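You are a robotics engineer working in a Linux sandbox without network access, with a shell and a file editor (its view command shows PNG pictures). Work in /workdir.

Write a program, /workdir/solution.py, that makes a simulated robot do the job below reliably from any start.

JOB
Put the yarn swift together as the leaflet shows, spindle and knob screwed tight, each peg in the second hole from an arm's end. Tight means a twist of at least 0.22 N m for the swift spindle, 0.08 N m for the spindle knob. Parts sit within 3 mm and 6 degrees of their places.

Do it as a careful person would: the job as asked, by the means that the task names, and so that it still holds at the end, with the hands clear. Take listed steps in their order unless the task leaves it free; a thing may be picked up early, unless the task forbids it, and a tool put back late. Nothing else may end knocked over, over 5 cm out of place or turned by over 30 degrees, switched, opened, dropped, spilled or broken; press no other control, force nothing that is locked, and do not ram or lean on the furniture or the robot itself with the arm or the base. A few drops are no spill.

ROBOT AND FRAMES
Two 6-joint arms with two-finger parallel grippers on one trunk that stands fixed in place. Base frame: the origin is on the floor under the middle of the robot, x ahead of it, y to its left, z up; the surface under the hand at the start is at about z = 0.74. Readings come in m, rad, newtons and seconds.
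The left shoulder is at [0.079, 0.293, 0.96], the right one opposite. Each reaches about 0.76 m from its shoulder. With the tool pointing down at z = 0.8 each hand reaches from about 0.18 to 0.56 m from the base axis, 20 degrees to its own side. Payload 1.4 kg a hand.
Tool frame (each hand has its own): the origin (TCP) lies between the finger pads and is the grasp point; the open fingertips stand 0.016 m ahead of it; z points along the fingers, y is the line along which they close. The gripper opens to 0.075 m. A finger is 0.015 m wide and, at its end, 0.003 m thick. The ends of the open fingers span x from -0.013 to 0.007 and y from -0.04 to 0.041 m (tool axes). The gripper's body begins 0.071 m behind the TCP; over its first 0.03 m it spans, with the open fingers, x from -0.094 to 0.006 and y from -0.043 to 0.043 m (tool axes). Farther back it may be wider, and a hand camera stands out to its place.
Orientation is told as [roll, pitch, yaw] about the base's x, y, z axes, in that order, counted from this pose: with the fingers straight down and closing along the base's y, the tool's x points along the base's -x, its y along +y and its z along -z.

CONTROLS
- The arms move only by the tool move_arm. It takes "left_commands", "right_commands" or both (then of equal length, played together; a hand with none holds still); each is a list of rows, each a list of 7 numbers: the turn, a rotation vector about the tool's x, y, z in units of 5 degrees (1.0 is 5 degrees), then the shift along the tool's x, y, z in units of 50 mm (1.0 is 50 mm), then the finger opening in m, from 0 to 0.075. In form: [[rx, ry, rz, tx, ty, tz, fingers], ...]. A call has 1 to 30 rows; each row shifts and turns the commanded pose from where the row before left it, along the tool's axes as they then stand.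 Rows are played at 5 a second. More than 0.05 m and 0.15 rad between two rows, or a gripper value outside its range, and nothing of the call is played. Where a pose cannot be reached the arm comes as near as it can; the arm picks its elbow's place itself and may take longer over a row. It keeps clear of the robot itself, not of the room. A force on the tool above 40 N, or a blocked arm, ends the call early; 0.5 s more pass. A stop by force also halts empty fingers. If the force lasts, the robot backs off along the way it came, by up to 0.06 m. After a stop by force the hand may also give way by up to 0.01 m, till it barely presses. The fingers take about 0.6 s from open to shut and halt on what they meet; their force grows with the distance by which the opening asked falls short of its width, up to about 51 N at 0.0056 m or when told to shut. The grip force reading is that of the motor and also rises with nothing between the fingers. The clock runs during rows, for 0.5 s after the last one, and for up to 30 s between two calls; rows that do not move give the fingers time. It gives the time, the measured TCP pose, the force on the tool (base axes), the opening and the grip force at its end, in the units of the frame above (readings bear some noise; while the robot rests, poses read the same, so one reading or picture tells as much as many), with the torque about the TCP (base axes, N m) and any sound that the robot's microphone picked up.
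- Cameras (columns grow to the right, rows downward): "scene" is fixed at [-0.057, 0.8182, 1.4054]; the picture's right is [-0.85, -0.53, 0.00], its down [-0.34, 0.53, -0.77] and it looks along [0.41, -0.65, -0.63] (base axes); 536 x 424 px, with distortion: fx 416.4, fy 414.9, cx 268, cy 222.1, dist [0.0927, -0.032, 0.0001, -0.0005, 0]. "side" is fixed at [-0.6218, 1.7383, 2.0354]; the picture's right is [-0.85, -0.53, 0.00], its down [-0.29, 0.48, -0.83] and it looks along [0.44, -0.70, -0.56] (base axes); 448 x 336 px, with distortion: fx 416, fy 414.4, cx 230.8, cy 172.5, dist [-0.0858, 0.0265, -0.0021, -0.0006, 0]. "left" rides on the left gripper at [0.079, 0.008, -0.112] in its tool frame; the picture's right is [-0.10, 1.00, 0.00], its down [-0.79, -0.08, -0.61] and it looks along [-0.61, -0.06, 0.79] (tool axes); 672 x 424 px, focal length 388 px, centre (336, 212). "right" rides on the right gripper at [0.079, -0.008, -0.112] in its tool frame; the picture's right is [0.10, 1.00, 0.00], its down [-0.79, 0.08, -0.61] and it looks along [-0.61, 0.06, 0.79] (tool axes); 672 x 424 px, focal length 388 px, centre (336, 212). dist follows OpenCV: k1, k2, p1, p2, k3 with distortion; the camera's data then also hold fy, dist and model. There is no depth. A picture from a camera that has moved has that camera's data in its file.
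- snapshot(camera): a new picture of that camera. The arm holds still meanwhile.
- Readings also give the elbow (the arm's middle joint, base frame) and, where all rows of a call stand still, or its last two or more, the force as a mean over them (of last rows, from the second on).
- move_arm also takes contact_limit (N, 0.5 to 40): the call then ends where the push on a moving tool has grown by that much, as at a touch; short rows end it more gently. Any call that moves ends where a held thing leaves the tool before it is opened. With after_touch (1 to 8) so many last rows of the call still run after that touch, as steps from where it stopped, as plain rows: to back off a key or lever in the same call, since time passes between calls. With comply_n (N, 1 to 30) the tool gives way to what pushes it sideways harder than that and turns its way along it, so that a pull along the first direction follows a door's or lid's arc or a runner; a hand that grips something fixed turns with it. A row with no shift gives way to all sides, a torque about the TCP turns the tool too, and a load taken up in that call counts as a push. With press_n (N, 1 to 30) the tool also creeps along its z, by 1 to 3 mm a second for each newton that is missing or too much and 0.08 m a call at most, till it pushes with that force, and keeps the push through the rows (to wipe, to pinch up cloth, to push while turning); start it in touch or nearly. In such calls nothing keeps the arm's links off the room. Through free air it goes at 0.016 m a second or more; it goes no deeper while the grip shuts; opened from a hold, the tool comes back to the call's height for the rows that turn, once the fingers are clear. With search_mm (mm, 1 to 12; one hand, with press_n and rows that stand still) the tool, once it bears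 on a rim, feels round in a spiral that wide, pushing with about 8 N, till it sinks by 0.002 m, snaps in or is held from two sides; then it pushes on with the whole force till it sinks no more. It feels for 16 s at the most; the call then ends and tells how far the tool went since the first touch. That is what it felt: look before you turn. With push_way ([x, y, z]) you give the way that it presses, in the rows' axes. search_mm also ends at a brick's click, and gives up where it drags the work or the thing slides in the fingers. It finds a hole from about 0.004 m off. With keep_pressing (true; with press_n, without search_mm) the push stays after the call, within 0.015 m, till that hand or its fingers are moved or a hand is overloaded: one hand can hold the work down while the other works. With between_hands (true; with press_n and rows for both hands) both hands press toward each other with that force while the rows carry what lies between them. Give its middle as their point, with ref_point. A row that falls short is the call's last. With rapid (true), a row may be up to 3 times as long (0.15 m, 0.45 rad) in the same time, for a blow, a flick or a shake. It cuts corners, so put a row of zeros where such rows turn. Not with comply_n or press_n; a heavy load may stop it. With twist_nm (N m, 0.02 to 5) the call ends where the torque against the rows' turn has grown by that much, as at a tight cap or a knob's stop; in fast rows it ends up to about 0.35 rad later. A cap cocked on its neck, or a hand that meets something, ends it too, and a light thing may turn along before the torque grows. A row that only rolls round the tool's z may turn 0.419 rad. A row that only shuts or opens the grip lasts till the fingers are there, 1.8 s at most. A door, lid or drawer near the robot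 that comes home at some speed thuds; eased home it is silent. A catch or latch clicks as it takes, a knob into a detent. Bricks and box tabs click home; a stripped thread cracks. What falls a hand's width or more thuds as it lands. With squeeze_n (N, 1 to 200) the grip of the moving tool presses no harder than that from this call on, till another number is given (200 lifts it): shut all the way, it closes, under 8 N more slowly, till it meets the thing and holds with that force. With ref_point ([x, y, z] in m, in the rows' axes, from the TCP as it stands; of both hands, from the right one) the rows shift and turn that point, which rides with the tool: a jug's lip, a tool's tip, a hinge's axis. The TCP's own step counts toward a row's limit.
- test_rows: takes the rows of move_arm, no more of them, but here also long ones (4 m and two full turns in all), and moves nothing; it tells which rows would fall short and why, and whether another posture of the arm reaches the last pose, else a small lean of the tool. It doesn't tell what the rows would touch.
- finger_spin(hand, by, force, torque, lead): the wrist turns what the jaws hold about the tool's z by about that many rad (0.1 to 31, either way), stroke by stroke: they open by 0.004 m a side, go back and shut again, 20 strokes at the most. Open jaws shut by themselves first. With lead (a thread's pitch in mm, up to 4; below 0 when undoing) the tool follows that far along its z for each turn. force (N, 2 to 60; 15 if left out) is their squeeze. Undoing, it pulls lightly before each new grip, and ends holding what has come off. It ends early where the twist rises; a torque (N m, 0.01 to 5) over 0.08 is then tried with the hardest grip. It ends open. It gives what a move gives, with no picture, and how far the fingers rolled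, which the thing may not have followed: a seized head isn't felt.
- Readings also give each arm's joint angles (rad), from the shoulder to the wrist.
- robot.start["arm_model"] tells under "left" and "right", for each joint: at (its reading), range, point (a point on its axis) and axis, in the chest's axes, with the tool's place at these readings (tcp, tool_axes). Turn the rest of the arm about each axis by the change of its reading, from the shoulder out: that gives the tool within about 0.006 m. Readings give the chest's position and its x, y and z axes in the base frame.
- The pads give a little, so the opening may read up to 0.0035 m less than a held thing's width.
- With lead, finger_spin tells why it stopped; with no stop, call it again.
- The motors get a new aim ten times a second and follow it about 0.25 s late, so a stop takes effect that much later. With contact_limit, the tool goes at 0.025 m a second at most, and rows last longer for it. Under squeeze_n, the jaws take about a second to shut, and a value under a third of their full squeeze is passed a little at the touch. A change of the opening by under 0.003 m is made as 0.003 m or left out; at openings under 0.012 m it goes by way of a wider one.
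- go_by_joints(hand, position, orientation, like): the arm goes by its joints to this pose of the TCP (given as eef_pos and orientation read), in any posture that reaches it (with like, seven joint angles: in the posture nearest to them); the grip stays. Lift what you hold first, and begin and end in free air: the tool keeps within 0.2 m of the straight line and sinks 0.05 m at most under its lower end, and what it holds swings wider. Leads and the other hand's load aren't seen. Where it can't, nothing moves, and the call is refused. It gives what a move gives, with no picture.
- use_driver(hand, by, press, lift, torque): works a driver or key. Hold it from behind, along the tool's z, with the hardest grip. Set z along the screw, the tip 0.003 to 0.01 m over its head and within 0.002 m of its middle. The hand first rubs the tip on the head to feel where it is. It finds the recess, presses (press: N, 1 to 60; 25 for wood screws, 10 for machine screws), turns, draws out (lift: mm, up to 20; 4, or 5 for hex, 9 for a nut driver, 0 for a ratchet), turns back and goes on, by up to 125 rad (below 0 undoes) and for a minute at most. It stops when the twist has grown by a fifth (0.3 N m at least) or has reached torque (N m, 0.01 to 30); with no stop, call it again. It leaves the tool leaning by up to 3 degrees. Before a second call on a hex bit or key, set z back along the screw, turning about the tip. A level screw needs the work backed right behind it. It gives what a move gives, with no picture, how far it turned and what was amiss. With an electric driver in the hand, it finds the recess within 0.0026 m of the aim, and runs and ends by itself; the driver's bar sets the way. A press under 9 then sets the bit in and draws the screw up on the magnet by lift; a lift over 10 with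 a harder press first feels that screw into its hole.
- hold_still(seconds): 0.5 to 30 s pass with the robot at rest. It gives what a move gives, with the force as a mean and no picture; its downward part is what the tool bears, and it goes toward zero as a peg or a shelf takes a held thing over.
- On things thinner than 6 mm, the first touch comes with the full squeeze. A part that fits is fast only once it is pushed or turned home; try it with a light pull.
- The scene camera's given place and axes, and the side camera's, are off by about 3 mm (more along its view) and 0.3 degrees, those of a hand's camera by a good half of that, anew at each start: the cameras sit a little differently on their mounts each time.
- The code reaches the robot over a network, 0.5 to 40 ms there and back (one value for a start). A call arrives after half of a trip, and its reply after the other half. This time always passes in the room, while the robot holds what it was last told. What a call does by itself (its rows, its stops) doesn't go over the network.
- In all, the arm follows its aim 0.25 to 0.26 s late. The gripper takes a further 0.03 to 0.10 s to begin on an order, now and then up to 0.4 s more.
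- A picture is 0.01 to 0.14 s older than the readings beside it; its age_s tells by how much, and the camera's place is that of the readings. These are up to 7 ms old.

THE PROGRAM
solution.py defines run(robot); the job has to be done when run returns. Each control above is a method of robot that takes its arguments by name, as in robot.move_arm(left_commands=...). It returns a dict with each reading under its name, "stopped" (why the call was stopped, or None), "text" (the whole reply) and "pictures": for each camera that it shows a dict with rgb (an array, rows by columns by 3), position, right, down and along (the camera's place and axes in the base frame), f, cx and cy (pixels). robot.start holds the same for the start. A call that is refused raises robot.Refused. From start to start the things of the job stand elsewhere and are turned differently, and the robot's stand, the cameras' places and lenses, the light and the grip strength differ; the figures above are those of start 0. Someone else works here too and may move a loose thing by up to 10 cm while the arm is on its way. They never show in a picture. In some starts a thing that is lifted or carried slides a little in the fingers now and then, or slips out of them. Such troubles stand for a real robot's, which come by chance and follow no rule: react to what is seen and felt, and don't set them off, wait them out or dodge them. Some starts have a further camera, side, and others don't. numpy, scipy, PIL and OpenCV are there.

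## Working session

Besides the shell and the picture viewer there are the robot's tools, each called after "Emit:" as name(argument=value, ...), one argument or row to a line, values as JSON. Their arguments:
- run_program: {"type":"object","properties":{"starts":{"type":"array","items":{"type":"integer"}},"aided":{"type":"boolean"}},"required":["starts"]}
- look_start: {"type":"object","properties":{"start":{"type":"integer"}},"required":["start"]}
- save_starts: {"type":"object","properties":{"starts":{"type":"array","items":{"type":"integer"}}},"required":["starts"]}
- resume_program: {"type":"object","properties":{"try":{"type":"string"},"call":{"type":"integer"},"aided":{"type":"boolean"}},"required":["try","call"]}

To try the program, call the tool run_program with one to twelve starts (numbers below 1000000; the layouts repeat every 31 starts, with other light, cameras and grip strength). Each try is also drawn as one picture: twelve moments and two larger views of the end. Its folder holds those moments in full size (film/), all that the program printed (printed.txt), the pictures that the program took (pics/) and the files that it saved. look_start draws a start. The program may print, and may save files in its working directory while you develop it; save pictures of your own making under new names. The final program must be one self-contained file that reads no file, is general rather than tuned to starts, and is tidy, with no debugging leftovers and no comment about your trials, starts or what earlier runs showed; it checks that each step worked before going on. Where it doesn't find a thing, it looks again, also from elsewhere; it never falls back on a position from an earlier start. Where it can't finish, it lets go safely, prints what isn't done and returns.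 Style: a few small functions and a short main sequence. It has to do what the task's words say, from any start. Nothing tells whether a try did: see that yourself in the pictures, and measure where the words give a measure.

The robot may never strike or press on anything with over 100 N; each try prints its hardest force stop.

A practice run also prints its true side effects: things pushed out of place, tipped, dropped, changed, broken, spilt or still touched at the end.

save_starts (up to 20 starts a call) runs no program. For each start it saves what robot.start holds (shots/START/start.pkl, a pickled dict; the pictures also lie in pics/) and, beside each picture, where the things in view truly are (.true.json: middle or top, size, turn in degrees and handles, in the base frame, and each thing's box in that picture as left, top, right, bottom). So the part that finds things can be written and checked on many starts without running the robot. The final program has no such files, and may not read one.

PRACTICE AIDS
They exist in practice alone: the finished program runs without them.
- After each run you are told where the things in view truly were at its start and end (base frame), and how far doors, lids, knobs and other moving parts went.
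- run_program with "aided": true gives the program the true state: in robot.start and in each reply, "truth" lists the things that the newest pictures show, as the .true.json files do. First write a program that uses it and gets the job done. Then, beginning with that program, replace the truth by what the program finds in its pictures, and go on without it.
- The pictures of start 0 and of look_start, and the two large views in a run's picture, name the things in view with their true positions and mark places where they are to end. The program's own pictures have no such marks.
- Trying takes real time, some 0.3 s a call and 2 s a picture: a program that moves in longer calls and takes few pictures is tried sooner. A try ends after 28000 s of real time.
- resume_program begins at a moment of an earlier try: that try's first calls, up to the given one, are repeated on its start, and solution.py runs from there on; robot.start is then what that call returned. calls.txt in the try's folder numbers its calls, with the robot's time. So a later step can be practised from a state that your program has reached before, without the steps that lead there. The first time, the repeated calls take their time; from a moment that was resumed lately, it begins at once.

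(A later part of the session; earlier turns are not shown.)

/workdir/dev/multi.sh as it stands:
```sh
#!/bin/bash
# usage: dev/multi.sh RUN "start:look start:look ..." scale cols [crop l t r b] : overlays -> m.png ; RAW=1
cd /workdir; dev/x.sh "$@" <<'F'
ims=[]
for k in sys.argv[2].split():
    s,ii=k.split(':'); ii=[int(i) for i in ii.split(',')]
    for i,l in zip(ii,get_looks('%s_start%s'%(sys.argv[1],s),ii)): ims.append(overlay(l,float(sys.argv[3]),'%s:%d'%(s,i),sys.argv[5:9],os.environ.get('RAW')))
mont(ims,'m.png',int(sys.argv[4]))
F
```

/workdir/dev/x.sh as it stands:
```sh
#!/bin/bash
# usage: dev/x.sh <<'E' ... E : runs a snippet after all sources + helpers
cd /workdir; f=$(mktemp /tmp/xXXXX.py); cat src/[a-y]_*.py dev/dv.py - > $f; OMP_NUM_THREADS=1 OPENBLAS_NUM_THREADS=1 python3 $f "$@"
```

```bash
cd /workdir && n=$(grep -n "checkpoint step8" runs/051_start1126/log.txt | cut -d: -f1); m=$(grep -n "checkpoint step9" runs/051_start1126/log.txt | cut -d: -f1); sed -n "$n,${m}p" runs/051_start1126/log.txt | grep -v "^   #" | cut -c1-190 | tail -62; dev/multi.sh 051 "1132:165,166 1126:166" 0.9 3
```

```text
== checkpoint step8 call 308 t 389
>> screw left 0 3.926990816987241
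 look 91 left Larm(-0,-1,-1|2.6) Lfoot(-1,0,-0|3.2) Uarm(1,-1,-0|1.1) Ufoot(-0,-0,0|0.9) spindle. knob(1,-0,-0|0.7) ring.
 look 92 left Larm(-1,-1,-1|0.6) Lfoot(-0,-1,-0|0.1) Ufoot(-1,0,1|0.5) Uarm spindle. knob ring.
>> twist 3.93 3.9 0.02 10.1 [0.2 2.6 1.7] 0.8532
 look 93 left Lfoot Larm Ufoot Uarm spindle. ring. knob
>> knob turned off [-0.2 -0.5  9.6] tilt [0. 0.]  true [0.413, 0.17, 0.841] y-105 est-true [ 0.1 -3.3  3.6]
>> twist 3.93 3.9 0.04 8.8 [0.3 0.5 1.4] 0.8526
 look 94 left Lfoot(-0,-1,0|0.1) Larm Ufoot Uarm spindle. ring. knob
>> knob turned off [-0.2 -0.6  8.6] tilt [0. 0.]  true [0.413, 0.17, 0.84] y34 est-true [ 0.1 -4.1  3.7]
>> twist 3.93 3.9 0.04 7.9 [-3.5  2.8  2.3] 0.8517
 look 95 left Lfoot Larm Ufoot Uarm spindle. ring. knob
>> knob turned off [-0.1 -0.6  8. ] tilt [0. 0.]  true [0.413, 0.17, 0.839] y172 est-true [ 0.4 -3.8  4. ]
>> twist 3.93 3.9 0.03 7.2 [-0.1  0.6  3.3] 0.8509
 look 96 left Lfoot(-1,-1,0|0.2) Larm Ufoot Uarm spindle. ring. knob
>> knob turned off [-0.  -0.6  7.2] tilt [0. 0.]  true [0.412, 0.169, 0.839] y-53 est-true [ 0.8 -3.8  3.2]
>> twist 3.93 3.9 0.05 6.4 [0.1 0.2 2. ] 0.8509
 look 97 left Lfoot Larm Ufoot Uarm spindle. ring. knob
>> knob turned off [-0.  -0.6  6.4] tilt [0. 0.]  true [0.413, 0.169, 0.838] y86 est-true [ 0.3 -3.7  3.5]
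>> twist 3.93 3.9 0.04 5.6 [-1.   1.9  4.4] 0.8491
 look 98 left Lfoot Larm Ufoot Uarm spindle. ring. knob
>> knob turned off [-0.  -0.6  5.6] tilt [0. 0.]  true [0.413, 0.169, 0.837] y-138 est-true [ 0.4 -4.1  3.7]
>> twist 3.93 3.9 0.02 4.9 [-1.1  1.3  3.4] 0.8494
 look 99 left Lfoot Larm Ufoot Uarm spindle. ring. knob
>> knob turned off [-0.1 -0.6  4.8] tilt [-0. -0.]  true [0.413, 0.169, 0.836] y3 est-true [ 0.3 -4.6  3.9]
>> twist 3.93 3.9 0.0 4.1 [ 0.  -0.1  0.5] 0.8492
 look 100 left Lfoot Larm Ufoot Uarm spindle. ring. knob
>> knob turned off [-0.  -0.6  4.1] tilt [-0.  0.]  true [0.413, 0.168, 0.836] y140 est-true [ 0.7 -3.7  3.1]
>> twist 3.93 3.86 0.69 3.3 [-0.9  0.7  3.3] 0.8471
 look 101 left Lfoot! Larm(2,2,1|14.7) Ufoot(1,1,-0|9.8) Uarm(2,-3,-1|0.7) spindle. ring. knob Lfoot(1,-1,0|0.5)
>> knob turned off [-0.1 -0.6  3.2] tilt [-0.  0.]  true [0.418, 0.168, 0.835] y-80 est-true [-0.5 -3.5  2.9]
>> twist 0.04 -0.01 0.34 3.2 [-2.9 -1.1  0. ] 0.8452
 look 102 left Uarm(-0,-1,-0|2.6) Lfoot(-0,-0,-0|1.2) Larm Ufoot spindle. knob ring.
>> knob tight off [-0.1 -0.5  3.1] tilt [ 0. -0.]  true [0.416, 0.167, 0.835] y-83 est-true [ 0.3 -3.4  2.9]
TROUBLE screw the knob is tight, but not on its seat
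== checkpoint trouble_357 call 357 t 478
>> screw left 0 3.926990816987241
 look 103 left Uarm Lfoot Larm Ufoot spindle. knob ring.
 look 104 left Uarm Lfoot Larm Ufoot spindle. knob ring.
>> twist 3.93 3.86 0.52 2.2 [ 2.8 -0.4  1.3] 0.8454
 look 105 left Uarm! Lfoot! Ufoot! Larm! spindle. knob(9,-0,1|0.5) ring. Uarm(1,0,-1|1.1) Lfoot! Ufoot! Larm
>> knob turned off [-0.3 -0.4  2.3] tilt [ 0. -0.]  true [0.425, 0.167, 0.835] y64 est-true [-0.9 -2.2  1.7]
>> twist 0.04 0.02 0.33 2.3 [-2.8  0.7  1. ] 0.8454
 look 106 left Uarm(-1,-1,0|0.1) Lfoot! Larm Ufoot! spindle. knob ring. Lfoot! Ufoot!
>> knob tight off [-0.2 -0.3  2.3] tilt [ 0. -0.]  true [0.424, 0.167, 0.835] y64 est-true [-0.7 -2.9  1.7]
== checkpoint step9 call 374 t 503
```

View /workdir/m.png

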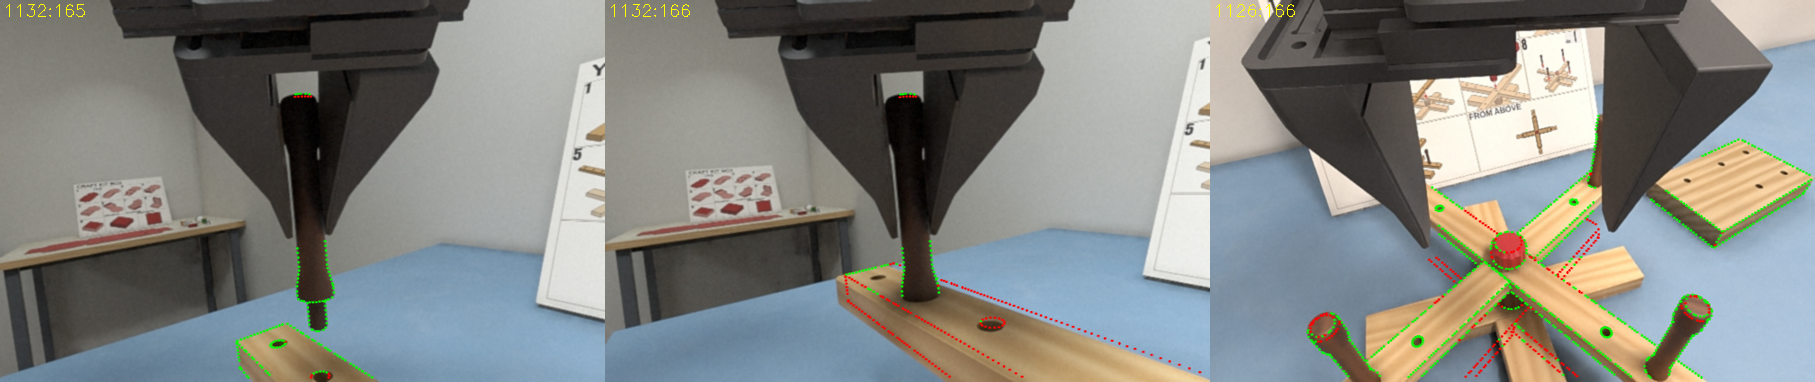

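```bash
cd /workdir && grep -il "crack" runs/*/log.txt runs/*/printed.txt runs/*/calls.txt 2>/dev/null | head; grep -h -o "sound[^|]*" runs/0[45]*/log.txt | sort | uniq -c | head; python3 - <<'E'
import glob,re
for f in sorted(glob.glob('runs/049_*/log.txt')+glob.glob('runs/05[01]_*/log.txt')):
    out=[];tw=[];left=None
    for l in open(f):
        m=re.match(r'>> (knob|spindle) left off \[(.*?)\]',l)
        if m: left=m[2].split()[2]
        if l.startswith('>> screw'): tw=[]
        m=re.match(r'>> twist (\S+) (\S+) (\S+) (\S+)',l)
        if m: tw.append(tuple(map(float,m.groups())))
        m=re.match(r'>> (knob|spindle) tight off \[(.*?)\]',l)
        if m:
            prev=0;long=[];small=0
            for a,b,t,h in tw:
                d=a-prev if a>prev else a; prev=a
                if d>0.3: long.append(t)
                else: small+=1
            out.append('%s left %4s first %4.1f end %4s long %d (max tw %.2f) small %2d max %.2f'%(m[1][0],left,tw[0][3],m[2].split()[2],len(long),max(long or [0]),small,max(t[2] for t in tw)))
    print(f[14:18],' | '.join(out))
E
```

```text
1100 s left  7.7 first  7.1 end  0.7 long 10 (max tw 0.11) small 29 max 0.44 | k left  6.3 first  6.2 end  0.1 long 8 (max tw 0.07) small 45 max 0.29
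1101 s left  7.6 first  7.3 end  0.5 long 9 (max tw 0.10) small 33 max 0.47 | k left  7.5 first  6.8 end  0.7 long 8 (max tw 0.08) small 25 max 0.26
1102 s left  7.6 first  6.9 end  0.3 long 8 (max tw 0.07) small 51 max 0.50 | k left  6.7 first  6.6 end  0.3 long 8 (max tw 0.05) small 42 max 0.49
1103 
1104 s left  7.5 first  7.5 end  0.8 long 9 (max tw 0.07) small 21 max 0.46 | k left  7.3 first  6.6 end  0.6 long 8 (max tw 0.07) small 29 max 0.27
1105 s left  7.7 first  7.0 end  0.5 long 9 (max tw 0.08) small 40 max 0.50 | k left   6. first  6.0 end   0. long 8 (max tw 0.07) small 51 max 0.43
1106 s left  7.4 first  6.4 end  0.3 long 9 (max tw 0.10) small 42 max 0.59 | k left  6.4 first  6.3 end  0.2 long 8 (max tw 0.06) small 44 max 0.39
1107 s left  7.5 first  6.7 end  0.2 long 8 (max tw 0.06) small 56 max 0.51 | k left  7.3 first  6.2 end  0.2 long 8 (max tw 0.06) small 49 max 0.41
1108 s left  8.4 first  6.8 end   0. long 8 (max tw 0.06) small 61 max 0.54 | k left  7.6 first  6.5 end  0.3 long 8 (max tw 0.05) small 39 max 0.39
1109 s left  7.5 first  6.5 end  0.3 long 9 (max tw 0.07) small 44 max 0.44 | k left  5.6 first  6.1 end  0.1 long 8 (max tw 0.08) small 46 max 0.36
1110 s left  8.5 first  6.6 end  0.3 long 9 (max tw 0.10) small 44 max 0.59 | k left  7.1 first  6.4 end  0.3 long 8 (max tw 0.06) small 40 max 0.35
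1111 s left  7.8 first  6.7 end   0. long 8 (max tw 0.08) small 64 max 0.54 | k left  5.3 first  6.2 end  0.3 long 8 (max tw 0.08) small 42 max 0.28
1112 s left  7.5 first  6.6 end -0.1 long 8 (max tw 0.07) small 57 max 0.49 | k left  5.5 first  6.3 end  0.2 long 8 (max tw 0.07) small 43 max 0.33
1113 s left  7.7 first  6.6 end  0.6 long 9 (max tw 0.08) small 38 max 0.68 | k left  6.2 first  5.8 end -0.1 long 7 (max tw 0.06) small 64 max 0.38
1114 s left  8.4 first  7.1 end  0.7 long 9 (max tw 0.08) small 26 max 0.50 | k left  7.5 first  6.4 end  0.3 long 8 (max tw 0.06) small 37 max 0.61
1115 s left  7.7 first  6.5 end  0.1 long 9 (max tw 0.10) small 50 max 0.50 | k left  7.4 first  6.3 end  0.2 long 8 (max tw 0.05) small 43 max 0.30
1116 s left  8.1 first  6.8 end  0.1 long 9 (max tw 0.08) small 48 max 0.48 | k left  6.8 first  5.4 end -0.3 long 7 (max tw 0.05) small 84 max 0.27
1117 s left  8.5 first  7.1 end  0.7 long 9 (max tw 0.09) small 24 max 0.62 | k left  7.1 first  6.5 end  0.5 long 8 (max tw 0.05) small 33 max 0.31
1118 s left  7.6 first  6.6 end  0.3 long 9 (max tw 0.08) small 47 max 0.57 | k left  7.3 first  6.3 end  0.2 long 8 (max tw 0.06) small 42 max 0.36
1119 s left  7.6 first  7.1 end  0.6 long 10 (max tw 0.09) small 32 max 0.48 | k left  6.1 first  5.5 end  -0. long 8 (max tw 0.07) small 66 max 0.30
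1120 s left  7.7 first  7.5 end  0.5 long 9 (max tw 0.10) small 34 max 0.57 | k left   7. first  6.1 end  -0. long 7 (max tw 0.06) small 55 max 0.36
1121 s left  7.7 first  6.8 end  0.1 long 9 (max tw 0.10) small 60 max 0.59 | k left   8. first  6.8 end  0.8 long 9 (max tw 0.07) small 24 max 0.29
1122 s left  7.4 first  6.2 end  0.1 long 9 (max tw 0.08) small 51 max 0.55 | k left  6.6 first  6.3 end -0.1 long 8 (max tw 0.06) small 51 max 0.25
1123 s left  7.4 first  6.5 end  0.5 long 9 (max tw 0.08) small 39 max 0.45 | k left  6.7 first  6.2 end  0.1 long 8 (max tw 0.08) small 45 max 0.29
1124 s left  7.6 first  6.7 end  0.4 long 9 (max tw 0.09) small 38 max 0.48 | k left  8.2 first  6.8 end  0.7 long 9 (max tw 0.05) small 30 max 0.39
1125 s left  7.6 first  6.4 end  0.2 long 9 (max tw 0.08) small 53 max 0.53 | k left   7. first  6.3 end  0.1 long 8 (max tw 0.05) small 47 max 0.39
1126 s left  7.6 first  6.5 end  -0. long 8 (max tw 0.08) small 62 max 0.56 | k left  7.9 first 10.1 end  3.1 long 9 (max tw 0.69) small  1 max 0.69 | k left  7.9 first  2.2 end  2.3 long 1 (max tw 0.52) small  1 max 0.52
1127 s left  7.9 first  6.5 end  0.4 long 9 (max tw 0.08) small 44 max 0.53 | k left   7. first  6.5 end  0.6 long 9 (max tw 0.06) small 29 max 0.33
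1128 s left  7.9 first  6.4 end  0.4 long 9 (max tw 0.07) small 46 max 0.53 | k left  6.2 first  6.3 end  0.3 long 8 (max tw 0.07) small 45 max 0.28
1129 s left  7.4 first  7.1 end  0.3 long 9 (max tw 0.09) small 40 max 0.57 | k left  6.7 first  6.2 end  0.1 long 8 (max tw 0.07) small 46 max 0.30
1130 s left  7.8 first  7.1 end  0.2 long 9 (max tw 0.09) small 42 max 0.51 | k left  5.7 first  6.3 end  0.4 long 8 (max tw 0.07) small 39 max 0.30
1131 s left  7.4 first  6.6 end  -0. long 9 (max tw 0.10) small 57 max 0.49 | k left  7.7 first  7.1 end  0.7 long 9 (max tw 0.06) small 26 max 0.33
1132 s left  7.5 first  7.1 end  0.5 long 9 (max tw 0.08) small 35 max 0.44 | k left  6.4 first  6.6 end  0.3 long 28 (max tw 0.09) small 42 max 0.36
1133 s left  7.5 first  7.0 end  0.1 long 9 (max tw 0.11) small 44 max 0.50 | k left  5.9 first  6.3 end  0.4 long 8 (max tw 0.07) small 36 max 0.45
1134 s left  7.6 first  6.3 end  0.1 long 8 (max tw 0.07) small 62 max 0.50 | k left  7.6 first  6.8 end  0.5 long 8 (max tw 0.06) small 34 max 0.28
1135 s left  7.4 first  7.2 end  0.5 long 9 (max tw 0.09) small 35 max 0.49 | k left  7.4 first  6.5 end  0.4 long 8 (max tw 0.08) small 37 max 0.51
```

```bash
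cd /workdir; ls; wc -l src/*; cat src/j_fit.py
```

```text
__pycache__
bak
dev
exp
lay0.png
lay1.png
m.png
m1.png
m2.png
pics
runs
shots
solution.py
src
src_old
start0
tools_lay.py
    95 src/a_geom.py
   167 src/b_shapes.py
   107 src/c_belief.py
    62 src/d_kin.py
   222 src/e_vision.py
   162 src/f_hand.py
   292 src/g_bench.py
   269 src/h_plan.py
   451 src/i_steps.py
   480 src/j_fit.py
    84 src/k_main.py
  2391 total


# ---------------------------------------------------------------- fitting parts

class Joint(NamedTuple):
    """Where a part goes on its base."""
    base: Thing
    seat: np.ndarray
    entry: float  # how far above its seat the part begins to engage
    mouth: float = 0.0  # where on the part's axis that happens
    male: bool = False
    rest: float = 0.0  # how far above its seat it stays until it is screwed down


def height(thing, joint):
    return (inv(joint.base.T @ joint.seat) @ thing.T)[2, 3]


def sits(thing, joint):
    x, y, z = (inv(joint.seat) @ thing.local)[:3, 3]
    return thing.carrier is joint.base and np.hypot(x, y) < 0.01 and z < joint.rest + (0.006 if thing.name == "peg" else 0.003)


class Fit:
    """The held part over its seat. Places are in mm from where it begins to engage, leans in degrees, pushes in N."""

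    def __init__(self, bench, hand, joint):
        self.bench, self.hand, self.thing, self.joint, self.hold = bench, hand, hand.held, joint, hand.held.local
        goal = best_variant(bench, hand, raised(joint.base.T @ joint.seat, joint.rest), joint.entry + 0.02)
        self.seat = inv(joint.base.T) @ raised(goal, -joint.rest)
        tool = goal @ inv(self.thing.local)
        ahead = unit(np.cross(tool[:3, 1], Z))
        ahead *= -1 if is_bar(self.thing) and ahead @ (tool - goal)[:3, 3] < -0.01 else 1
        self.axes = np.column_stack([ahead, np.cross(Z, ahead), Z])
        self.pitch, self.level, self.tip = np.arctan2(-tool[2, 0], -tool[2, 2]), None, None
        P('>> fit', self.thing.name, hand.name, round(self.pitch, 2), hand.joints(tool).round(2))  #D

    def part(self, place, lean=(0, 0), yaw=0):
        T = moved(self.joint.base.T @ self.seat, self.axes @ place / 1000 + Z * self.joint.entry)
        turn = np.cross(Z, self.axes[:, :2] @ lean) + Z * yaw
        return moved(T, turn=np.radians(turn), about=apply(T, Z * self.joint.mouth))

    def tool(self, *where):
        return self.part(*where) @ inv(self.thing.local)

    @property
    def place(self):
        mouth = Z * self.joint.mouth
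        return (apply(self.thing.T, mouth) - apply(self.part((0, 0, 0)), mouth)) @ self.axes * 1000

    def play(self, *steps):
        """Each step is a place, then a lean, a push and a yaw if there are any."""
        def command(place, lean=(0, 0), push=(0, 0, 0), yaw=0):
            mouth = apply(self.part(place), Z * self.joint.mouth)
            return self.hand.pushing(self.tool(place, lean, yaw), self.axes @ push, mouth)
        self.hand.play([command(*step) for step in steps])

    @property
    def sunk(self):
        """How far the part is above the level at which it was felt to rest, by the arm's readings alone; else as it is seen."""
        if self.level is None:
            return self.place[2]
        now, then = (apply(self.hand.arm.true(read), self.tip)[2] for read in (self.hand.arm.read, self.level))
        return (now - then) * 1000

    def look(self, shaken=0.0):
        """Look again, as the base may have moved. True if that is seen."""
        self.bench.shake(self.joint.base, shaken)
        seen = must_see(self.bench, self.hand, self.joint.base)
        if seen.get(self.thing) is False and self.place[2] > 3:
            pivots = [moved(self.hold, turn=Y * turn, about=0.005 * Z) for turn in np.linspace(-0.45, 0.45, 19)]
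            self.bench.regain(self.hand, pivots)
        return seen.get(self.joint.base)

    def hover(self, aside=0):
        """Bring the part over its place, first to one side if it would hide that."""
        travel(self.bench, self.hand, self.tool((0, -aside, 16)))
        self.look(1)
        self.hand.trim()
        self.hand.go(self.tool((0, 0, 12)), self.tool((0, 0, 7)))
        self.look()
        self.hand.trim()

    def back_off(self, *where):
        self.hand.go(raised(self.hand.T, 0.01 - self.place[2] / 1000), self.tool(*where), stride=0.012)

    def peck(self, u, v, gain, depths=(-2, -1)):
        """Lift the part clear and set it down lightly. It comes down the same way each time, so its error can be learnt."""
        hand, yaw = self.hand, 3 * is_bar(self.thing)
        self.play(*[[(u, v, h), (0, 0), (0, 0, 0), yaw * max(h - 6, 0) / 10] for h in (16, 16, 10, 6, 3, 0, *depths[:-1])],
                  [(u, v, depths[-1]), (0, 0), (0, 0, -2)])
        error = gap(hand.T, self.tool((u, v, self.place[2])))
        P('>> peck', self.thing.name, np.round([u, v], 1), self.place.round(1), np.degrees(error[3:] @ self.axes).round(1))  #D
        hand.lag = np.clip(hand.lag + gain * error * [1, 1, 0, 0.5, 0.5, 1], -MOST_LAG, MOST_LAG)

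    def rests(self):
        """Take in that the part rests on its base's face. This corrects its range, which the camera judges poorly."""
        thing, belief, error = self.thing, self.bench.belief, self.place[2] / 1000
        sight = unit(thing.local[:3, 3] - self.hand.camera.local[:3, 3])
        belief.loosen(thing, [np.r_[sight * min(abs(error), 0.006), 0, 0, 0]])
        belief.observe(thing, self.joint.base, raised(thing.T, -error), np.diag([0, 0, 0.0003 ** -2, 0, 0, 0]))

    def feel(self):
        """Touch down beside the hole, to find the level of its mouth."""
        for _ in range(4):
            self.peck(0, 6, 0.8)
            self.look(1)
            error = self.place[2]
            P('>> feel', self.place.round(1))  #D
            self.level, self.tip = self.hand.arm.read, apply(self.thing.local, Z * self.joint.mouth)
            self.bench.shake(self.joint.base, abs(error) / 4)
            self.rests()
            if error > -2.5:
                return
        raise Trouble(f"the {self.thing.name} finds nothing to rest on")

    def press(self, step, stuck):
        """Press the part down by that much while rocking it, after stirring it if it is stuck; then look."""
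        u, v, top = self.place
        end = max(top - step, (self.joint.rest - self.joint.entry) * 1000)
        stir = [[(u, v, top), (0, 0), (-3 * np.cos(a), 3 * np.sin(a), -1.5)] for a in np.arange(9) * np.pi / 4]
        press = [[(u, v, h), (np.cos(2 * k), np.sin(2 * k)), (0, 0, -0.7)]
                 for k, h in enumerate(np.linspace(top, end, int(abs(top - end) / 4) + 2))]
        self.play(*[[(u, v, top + 2)], *stir] * int(stuck), *press, [(u, v, end), (0, 0), (0, 0, -3)], [(u, v, end)])
        self.look(1)

    def push_home(self):
        """Press the part down in growing steps. True if it is well in."""
        depth, stuck = (self.joint.rest - self.joint.entry) * 1000, False
        for step in (4, 8, 16, 16, 16, 16, 16):
            sunk = self.sunk
            self.press(step, stuck)
            P('>> home', self.place.round(1), round(depth, 1), round(self.sunk, 1))  #D
            stuck = self.sunk > sunk - 1.2
            if norm(self.place[:2]) > 6 or stuck and self.sunk > -2.5:
                return False
            if max(self.place[2], self.sunk) < min(depth + 3, depth / 2):
                return True
        return max(self.place[2], self.sunk) < -7 and self.thing.name != "upper arm"


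class PegFit(Fit):
    """The arms tip under a peg, and that is not always seen. So what tells that the peg goes in is that its tenon vanishes."""

    def look(self, shaken=0.0):
        self.bench.belief.loosen(self.joint.base, ROCK * shaken)
        return super().look(shaken)

    @property
    def shown(self):
        """The share of the tenon that is in sight. Where the peg's foot hides it anyway, this goes by the peg's place."""
        length, whole = tenon_shown(self.bench.view, self.thing)
        return length / whole if whole > 2.3 else 1 + self.place[2] / 10

    def push_home(self):
        stuck = False
        for step in (4, 8, 8, 8, 8, 8):
            shown, sunk = self.shown, self.sunk
            self.press(step, stuck and shown < 0.5)
            P('>> home', self.place.round(1), round(self.shown, 2))  #D
            stuck = self.shown > shown - 0.12 and (self.sunk > sunk - 1.2 or self.shown > 0.6)
            if self.shown > 0.5 and (stuck and step > 4 or norm(self.place[:2]) > 6) or norm(self.place[:2]) > 15:
                return False
            if self.shown < 0.22 and (self.sunk < -11 or shown < 0.22 and step > 4):
                return True
        return self.shown < 0.4


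class Chances:
    """Where the hole may be, about the place where it is seen, after the tries so far."""

    def __init__(self, fit):
        self.spots = np.dstack(np.meshgrid(*[np.arange(-24, 25) / 4] * 2, indexing="ij"))
        offsets = (self.spots - [GRIPS[fit.thing.name].aim, 0]) / [1.7 + 3 * max(fit.pitch, 0) * (fit.thing.name != "peg"), 1.3]
        self.chance = (1 + (offsets ** 2).sum(2)) ** -3

    def best(self):
        return self.spots[np.unravel_index(cv2.GaussianBlur(self.chance, (0, 0), 3).argmax(), self.chance.shape)]

    def missed(self, place):
        self.chance *= 1 - 0.8 * np.exp(-((self.spots - place[:2]) ** 2).sum(2) ** 2)


def cross_lap(bench, hand, joint):
    """Lay the held foot into the other's notch: tilted, so that first one pair of walls and then the other find each other.

    While it slides to the second wall its raised edge has to be just clear of the lower foot; the tries differ in that height.
    It slides away from the shoulder, as the soft arm keeps its height better that way.
    """
    fit = Fit(bench, hand, joint)
    fit.axes[:, 1] *= np.copysign(1, fit.axes[:, 1] @ (joint.base.p - shoulder(hand.sign)))
    travel(bench, hand, fit.tool((4, -26, 17), (7, 0)))
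    for attempt, h in enumerate((-10, -8.5, -11.5, -7.5)):
        fit.look(2 * (attempt > 0))
        if off_site(bench, 0.03) or norm(gap(fit.hold, fit.thing.local)[3:]) > 0.12:
            break
        hand.trim()
        hand.go(fit.tool((4, -12, 8), (7, 0)))
        fit.look()
        hand.trim()
        fit.play([(4, -12, 3), (7, 0)], [(4, -12, -2.5), (7, 0)], [(2, -12, -2.5), (7, 0)],
                 [(0, -12, -2.5), (7, 0), (-1, 0, 0)], [(0, -12, -5), (4, 3), (-1, 0, -0.5)],
                 [(0, -12, -8), (1, 6), (-1, 0, -1)], [(0, -11, h), (0, 10), (-0.5, 0, -1)], [(0, -10, h), (0, 11)])
        P('>> lap1', h, fit.place.round(1))  #D
        if fit.place[2] < -2.5:
            h += (h - fit.place[2]) / 2
            fit.play([(0, -5, h), (0, 11), (0, 0.7, 0)], [(0, 0, h), (0, 10), (0, 1.4, 0)], [(0, 1, h), (0, 8), (0, 2, 0)],
                     [(0, 2, h), (0, 6), (0, 2, 0)], [(0, 2.5, h - 2), (0, 5), (0, 2, -0.5)],
                     [(0, 3, -15), (0, 4), (0, 2, -1.5)], [(0, 3, -19), (0, 1), (0, 1.5, -3)],
                     [(0, 3, -21), (0, 0), (0, 0, -4)])
            bench.shake(joint.base, 6)
            if fit.place[2] < -14:
                bench.belief.pin(fit.thing, joint.base, fit.seat, [0.0007, 0.0007, 1, 1, 1, 0.01])
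                fit.play(*[[(0, 0, -21), (lean, lean), (0, 0, -push)] for lean, push in ((1, 7), (-1, 7), (0, 1))])
            bench.look(hand)
            P('>> lap2', fit.place.round(1))  #D
            if height(fit.thing, joint) < 0.003:
                return
        fit.back_off((4, -26, 17), (7, 0))
    empty(bench, hand)
    raise Trouble("the feet do not go into each other")


def plug(bench, hand, joint):
    """Put the held part's tenon into its hole, or its hole on the pin. Each try goes where the hole is then likeliest to be."""
    fit = Fit(bench, hand, joint)
    chances = Chances(fit)
    for _ in range(4):
        fit.hover(aside=25 * (not joint.male))
        fit.feel()
        for _ in range(10):
            fit.peck(*chances.best(), 0.5)
            fit.look(0.5)
            P('>>   then', fit.place.round(1), round(fit.sunk, 1))  #D
            if abs(fit.sunk) < 0.5:
                fit.rests()
            chances.missed(fit.place)
            if min(fit.sunk, fit.place[2] + 1.8) < -0.5 and norm(fit.place[:2]) < 4.5 and fit.push_home():
                return
        fit.back_off((0, 0, 16))
    empty(bench, hand)
    raise Trouble(f"the {fit.thing.name} does not go in")


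def stick_in(bench, hand, joint):
    """Put the held peg into its hole. After a miss the arms swing back level and may have spun, so they are looked at anew."""
    fit = PegFit(bench, hand, joint)
    chances, arms = Chances(fit), [bench.parts["lower arm"], bench.parts["upper arm"]]
    fit.hover()
    untouched = [arm.local for arm in arms]
    for _ in range(14):
        fit.peck(*chances.best(), 0.6, depths=(-3, -6, -8))
        seen = fit.look(2)
        P('>>   then', fit.place.round(1), round(fit.shown, 2))  #D
        if fit.shown < 0.58 or fit.place[2] < -1.5 and norm(fit.place[:2]) < 4.5:
            if fit.push_home():
                return
        elif seen and -4 < fit.place[2] < 2:
            fit.rests()
        chances.missed(fit.place)
        hand.go(raised(hand.T, 0.034))
        for arm, local in zip(arms, untouched):
            arm.local = moved(local, turn=Z * gap(local, arm.local)[5])
        fit.look(1)
        P('>>   top', fit.place.round(1))  #D
    raise Trouble("the peg does not go in")


# ---------------------------------------------------------------- screwing

LEAD = 0.00125 / (2 * np.pi)


class Screwing:
    """A hand that turns a part clockwise on its thread. Angles count from where a stroke begins."""

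    def __init__(self, bench, hand, thing, joint, hold):
        self.bench, self.hand, self.thing, self.joint, self.width = bench, hand, thing, joint, GRIPS[thing.name].width
        runs = clockwise_runs(cost(hand, variants(thing, thing.T) @ hold, obstacles(bench, thing), self.width + 0.016))
        self.start, self.span = TURNS[runs.argmax()], TURNS[max(runs.max() - 1, 0)]
        self.hold = pose(R=rot(Z * self.start)) @ hold

    @property
    def angle(self):
        return wrap(heading((self.thing.T @ self.hold)[:3, 1]) - heading(self.hand.T[:3, 1]) - 2) + 2

    def path(self, end, press):
        poses = [self.thing.T @ pose(R=rot(-Z * angle)) @ self.hold
                 for angle in np.linspace(self.angle, end, int(abs(end - self.angle) / 0.39) + 2)]
        return [self.hand.pushing(T, -Z * press, self.thing.p) for T in poses]

    def turn(self, end, press):
        """Turn on to that angle while pressing down. Gives the twist that is left at the end."""
        hand, thing, start = self.hand, self.thing, self.angle
        hand.lag = np.zeros(6)
        hand.play(self.path(end, press)[not hand.grip:], grip=0.0 if hand.grip else None, rapid=True)
        if abs(hand.opening - self.width) > 0.004:
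            raise Trouble(f"the fingers have lost the {thing.name}")
        thing.local = raised(thing.local, -np.clip(LEAD * (self.angle - start), 0, max(height(thing, self.joint), 0)))
        return hand.reply[hand.name + "_ft_torque"][2]

    def release(self):
        self.hand.play(self.path(self.angle + 0.02, 0)[1:])
        self.bench.belief.loosen(self.thing.chain[-1], SLIDE * [1, 1, 1, 1, 1, 3])
        self.bench.belief.loosen(self.thing, [0.0001, 0.0001, 0.0002, 0.002, 0.002, 0])

    def back(self):
        """Let go, turn back to where the strokes begin, and look."""
        self.release()
        self.hand.play(self.path(0, 0)[1:], grip=self.width + 0.014, rapid=True)
        must_see(self.bench, self.hand, self.thing)
        NOTE(self.bench, 'turned', self.thing, self.joint.base.T @ self.joint.seat)  #D

    def tighten(self, torque):
        """Long strokes bring the part near its seat. Then it is felt for; pressing keeps the feet from turning along.

        Late in a stroke the fingers may bind, so the twist counts only soon after a fresh grip.
        """
        resisted, aim, tight = 0, self.angle, False
        for _ in range(200):
            if tight or aim + (0.04 if resisted else 0.14) > self.span + 0.02:
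                self.back()
                resisted, aim = min(resisted, 3), 0
            free_turn = (height(self.thing, self.joint) - 0.0013) / LEAD
            aim += 0.04 if resisted else np.clip(free_turn, 0.14, max(self.span - aim, 0.14))
            twist = self.turn(aim, min(4 + 4 * resisted, 14) if self.joint.male else 3)
            P('>> twist', round(aim, 2), round(self.angle, 2), twist, '%.1f' % (height(self.thing, self.joint) * 1000), self.hand.force, self.hand.arm.read[2, 3])  #D
            tight = resisted and twist > torque * (1 if resisted < 8 else 0.75)
            if tight and aim < 0.6:
                return
            resisted = resisted + 1 if twist > 0.12 else max(min(resisted, 3) - 1, 0)
        raise Trouble(f"the {self.thing.name} does not get tight")


def screw(bench, thing, joint, torque):
    """Screw a part that sits on its thread till it resists with that torque."""
    locate(bench, thing)
    ways = [Way(0, pitch, 0, GRIPS[thing.name].width) for pitch in (0, 0.15)]
    options = [(Screwing(bench, hand, thing, joint, inv(thing.T) @ grasp(thing, way)), way)
               for way in ways for hand in bench.hands]
    screwing, way = max(options, key=lambda option: option[0].span - option[1].pitch)
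    hand = screwing.hand
    P('>> screw', hand.name, way.pitch, screwing.span)  #D
    reach_for(bench, hand, thing, way._replace(yaw=screwing.start))
    screwing.tighten(torque)
    screwing.release()
    hand.fingers(way.opening)
    withdraw(bench, hand)
    NOTE(bench, 'tight', thing, joint.base.T @ joint.seat)  #D
    if abs(height(thing, joint)) > 0.003:
        raise Trouble(f"the {thing.name} is tight, but not on its seat")
    bench.belief.put(thing, joint.seat, RATTLE * [1, 1, 1, 1, 1, 0], joint.base)


def seat(bench, hand, joint):
    """The held part is on its base: it rides on that from now on."""
    thing, hand.held = hand.held, None
    local, above = inv(joint.base.T) @ thing.T, max(height(thing, joint) - joint.rest, 0)
    T = min(variants(thing, joint.seat), key=lambda T: norm(gap(T, local)[3:])) if is_bar(thing) else joint.seat
    spins = thing.name == "lower arm"
    spread = [0.0003, 0.0003, 0.0015 + above / 2, 0.01, 0.01, 0.03 if spins else 0.005 * is_bar(thing)]
    bench.belief.put(thing, moved(T, Z * (joint.rest + above / 3), Z * gap(T, local)[5] * spins), spread, joint.base)


def mount(bench, thing, joint, fit=plug):
    """Fetch a part, fit it, and see that it sits."""
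    locate(bench, joint.base)
    if thing.name != "upper foot":
        bench.site = bench.parts["lower foot"].T
    elif off_site(bench, 0.03):
        lay_foot(bench)
    hand = fetch(bench, thing, joint.base.T @ raised(joint.seat, joint.rest), joint.entry + 0.02)
    fit(bench, hand, joint)
    seat(bench, hand, joint)
    if thing.name == "knob":
        screwing = Screwing(bench, hand, thing, joint, inv(thing.T) @ hand.T)
        screwing.turn(screwing.span, 3)
        screwing.release()
    hand.fingers(hand.opening + 0.014)
    bench.shake(joint.base, 2)
    if not withdraw(bench, hand).get(thing) or not sits(thing, joint):
        verify(bench, thing)
    NOTE(bench, 'left', thing, joint.base.T @ joint.seat)  #D
    if not sits(thing, joint):
        raise Trouble(f"the {thing.name} does not sit as it should")


# ---------------------------------------------------------------- the arms and their pegs

def turn_arms(bench, angle, within):
    """Swing the mounted arms round by that angle, guiding one of them between the half-open fingers."""
    lower, spindle = bench.parts["lower arm"], bench.parts["spindle"]
    goal = heading(lower.local[:3, 0]) + angle
    for _ in range(5):
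        angle = wrap(goal - heading(lower.local[:3, 0]))
        if abs(angle) < within:
            return
        turns = np.linspace(0, angle, int(abs(angle) / 0.1) + 2)
        riders = [thing for thing in bench.things if lower in thing.chain]
        fixed, best = obstacles(bench, *riders), (-np.inf,)
        for arm in filter(is_bar, riders):
            for value, hand, way in pickups([hand for hand in bench.hands if not hand.held], arm, obstacles(bench, arm)):
                if abs(way.offset) > 0.06 and not way.lean:
                    poses = np.array([moved(grasp(arm, way), turn=Z * turn, about=spindle.p) for turn in turns])
                    count = np.argmin(np.r_[cost(hand, poses, fixed, way.opening) < 3, False])
                    best = max(best, (12 * count / len(turns) - value, count, arm, hand, way), key=lambda option: option[0])
        if np.isinf(best[0]) or best[1] < 2:
            break
        _, count, arm, hand, way = best
        P('>> turn', round(angle, 2), round(turns[count - 1], 2), arm.name, hand.name, np.round(way, 2))  #D
        reach_for(bench, hand, arm, way)
        hand.fingers(way.width + 0.003)
        start, local = grasp(arm, way), lower.local
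        arc = [moved(start, turn=Z * turn, about=spindle.p) for turn in turns[1:count]]
        hand.go(*arc)
        hand.settle(arc[-1], 0.002)
        lower.local = moved(local, turn=Z * gap(start, hand.T)[5])
        bench.shake(lower, 2)
        hand.fingers(way.opening)
        withdraw(bench, hand)
        NOTE(bench, 'turned', lower, bench.parts['upper foot'].T)  #D
    for hand in bench.hands:
        empty(bench, hand)
    raise Trouble("the arms can't be turned")


def free_holes(bench, holes):
    """The holes that have no peg yet. A peg that was lost and is found standing in one of them counts."""
    for thing in [bench.parts["lower arm"], *bench.pegs]:
        locate(bench, thing)
    for peg, hole in itertools.product(bench.pegs, holes):
        if peg.carrier is None and not lies(peg) and norm(peg.p - (hole.base.T @ hole.seat)[:3, 3]) < 0.012:
            bench.belief.put(peg, hole.seat, 4 * RATTLE, hole.base)
    return [hole for hole in holes if not any(sits(peg, hole) for peg in bench.pegs)]


def set_peg(bench, holes, number):
    """Put the next peg in. If the free holes are hard to reach, first turn the arms."""
    lower, free = bench.parts["lower arm"], free_holes(bench, holes)
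    if len(holes) - len(free) >= number:
        return
    loose = [peg for peg in bench.pegs if not any(sits(peg, hole) for hole in holes)]
    on_arms = [peg for peg in loose if lies(peg) and peg.p[2] > lower.p[2]]
    pegs = [hand.held for hand in bench.hands if hand.held] or on_arms or loose
    plans, local = [], lower.local
    options = {peg: pickups(bench.hands, peg, obstacles(bench, peg)) for peg in pegs}
    for angle, extra in ((0, 0), (np.pi, 2.5), (np.pi / 2, 3.5), (-np.pi / 2, 3.5), (0.8, 4), (-0.8, 4)):
        lower.local = moved(local, turn=Z * angle)
        for peg in pegs if not plans or min(plans)[0] > extra + 2 else ():
            relief = obstacles(bench, peg)
            for hole in free:
                if peg.carrier in bench.hands:
                    total = delivery(peg.carrier, peg, inv(peg.local), hole.base.T @ hole.seat, 0.03, relief).min()
                else:
                    total = plan_move(options[peg], peg, hole.base.T @ hole.seat, 0.03, relief)[0]
                plans.append((min(total, 99) + extra, len(plans), angle, peg, hole))
    lower.local = local
    _, _, angle, peg, hole = min(plans)
    P('>> peg', round(min(plans)[0], 1), angle)  #D
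    turn_arms(bench, angle, 0.12)
    mount(bench, peg, hole, stick_in)


def square_up(bench, holes):
    """Look at the whole swift, and bring the arms over the feet as the leaflet shows them."""
    lower = bench.parts["lower arm"]
    for _ in range(6):
        seen = look_at(bench, lower.p)
        for peg in bench.pegs:
            if seen.get(peg) is False:
                verify(bench, peg)
        angle = wrap(heading(bench.parts["upper foot"].T[:3, 0]) - heading(lower.T[:3, 0]), np.pi)
        P('>> square', round(angle, 3), {t.name: s for t, s in seen.items()})  #D
        if free_holes(bench, holes):
            set_peg(bench, holes, len(holes))
        elif abs(angle) < 0.07:
            return
        else:
            turn_arms(bench, angle, 0.05)
    raise Trouble("the arms are not over the feet")
```

```bash
cd /workdir; cat src/k_main.py; cat dev/final.sh dev/build.sh dev/fakes.sh
```

```text
# ---------------------------------------------------------------- the job

def recover(bench):
    """After a trouble: lift the hands off whatever they touch, and look for what was missed or dropped."""
    for hand in bench.hands:
        if hand.slipped and hand.opening < 0.003:
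            bench.forget(hand.held)
            hand.held = None
        elif hand.slipped:
            hand.width, bench.view = hand.opening, hand.picture()
            bench.regain(hand, [hand.held.local @ pose(Z * slide) for slide in np.linspace(-0.044, 0.044, 23)])
        if hand.p[2] < TABLE + 0.18:
            hand.lag = np.zeros(6)
            with contextlib.suppress(Trouble):
                if not hand.held and hand.opening > 0.003:
                    hand.fingers(hand.opening + 0.014)
                lift(hand, 0.04)
    missed, bench.missed = bench.missed, None
    if missed:
        verify(bench, missed)


def persist(bench, step, *details):
    """Do a step, and after a trouble do it again; if that goes on, with a fresh grip."""
    for attempt in range(9):
        try:
            if attempt:
                recover(bench)
            for hand in bench.hands if attempt in (3, 6) else ():
                empty(bench, hand)
            return step(bench, *details)
        except (Trouble, ValueError, bench.robot.Refused) as trouble:
            print(f"{trouble}; trying again")
            P('TROUBLE', step.__name__, trouble); checkpoint(bench, 'trouble_%d' % bench.robot.n)  #D
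    raise Trouble("it failed too often")


def steps(bench):
    """The leaflet's steps: what each one is for, how it is done, and with what."""
    _, _, lower_arm, upper_arm, lower_foot, upper_foot, knob, ring, spindle = bench.parts.values()
    crosswise = rot(Z * np.pi / 2)
    in_foot = Joint(upper_foot, pose(Z * 0.0375), 0.0195, -0.045, male=True, rest=0.0075)
    on_top = Joint(spindle, pose(Z * 0.0452), 0.0113, -0.0115, rest=0.0072)
    holes = [Joint(arm, pose([x, 0, 0.043]), 0.014, -0.049, male=True) for arm in (lower_arm, upper_arm) for x in (-0.14, 0.14)]
    return [("laying the lower foot", lay_foot),
            ("crossing the feet", mount, upper_foot, Joint(lower_foot, pose(R=crosswise), 0.021), cross_lap),
            ("setting the spindle in", mount, spindle, in_foot),
            ("tightening the spindle", screw, spindle, in_foot, 0.42),
            ("putting the ring on", mount, ring, Joint(spindle, pose(Z * 0.0117), 0.0383, -0.005)),
            ("putting the lower arm on", mount, lower_arm, Joint(spindle, pose(Z * 0.0247), 0.0283, -0.008)),
            ("putting the upper arm on", mount, upper_arm, Joint(lower_arm, pose(R=crosswise), 0.0203)),
            ("putting the knob on", mount, knob, on_top),
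            ("tightening the knob", screw, knob, on_top, 0.22),
            *[(f"setting peg {number}", set_peg, holes, number) for number in range(1, 5)],
            ("squaring the arms up", square_up, holes)]


def stow(bench):
    for hand in bench.hands:
        empty(bench, hand)
    for hand in bench.hands:
        park(bench, hand)


def run(robot):
    robot = Rob(robot)  #D
    bench, to_do = Bench(robot), [("finding the parts",)]
    try:
        persist(bench, survey)
        versus(bench); checkpoint(bench, 'survey')  #D
        to_do = steps(bench)
        while to_do:
            persist(bench, *to_do[0][1:])
            checkpoint(bench, 'step%d' % (15 - len(to_do)))  #D
            del to_do[0]
        print("The yarn swift is together.")
    except Trouble:
        print("Not done: " + ", ".join(step[0] for step in to_do))
    try:
        persist(bench, stow)
    except Trouble:
        print("The hands could not be put away.")
#!/bin/bash
# the self-contained build of solution.py
cd /workdir; cat src/[a-y]_*.py | grep -v '#D$' | cat -s | python3 -c "
import sys,re
s=sys.stdin.read()
s=re.sub(r'\n+(?=(def |class |@functools|# -----))',lambda m:'\n\n\n',s)
s=re.sub(r'(@functools.cache)\n+',r'\1\n',s)
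sys.stdout.write(s)" > solution.py; python3 -m py_compile solution.py; wc solution.py
#!/bin/bash
# usage: dev/build.sh files... : dev build of solution.py
cd /workdir; cat src/[a-y]_*.py dev/dv.py dev/hooks.py "$@" > solution.py; python3 -m py_compile solution.py
#!/bin/bash
cd /workdir; dev/build.sh; printf '%s\n' "$@" | OMP_NUM_THREADS=1 OPENBLAS_NUM_THREADS=1 xargs -P2 -I{} sh -c 'python3 dev/fake.py {} > /tmp/fake{}.out 2>&1'
for s in "$@"; do tail -4 /tmp/fake$s.out; grep "${PAT:-PLAN\|TROUB\|site\|UNRE}" /tmp/fake_start$s/log.txt; done
```

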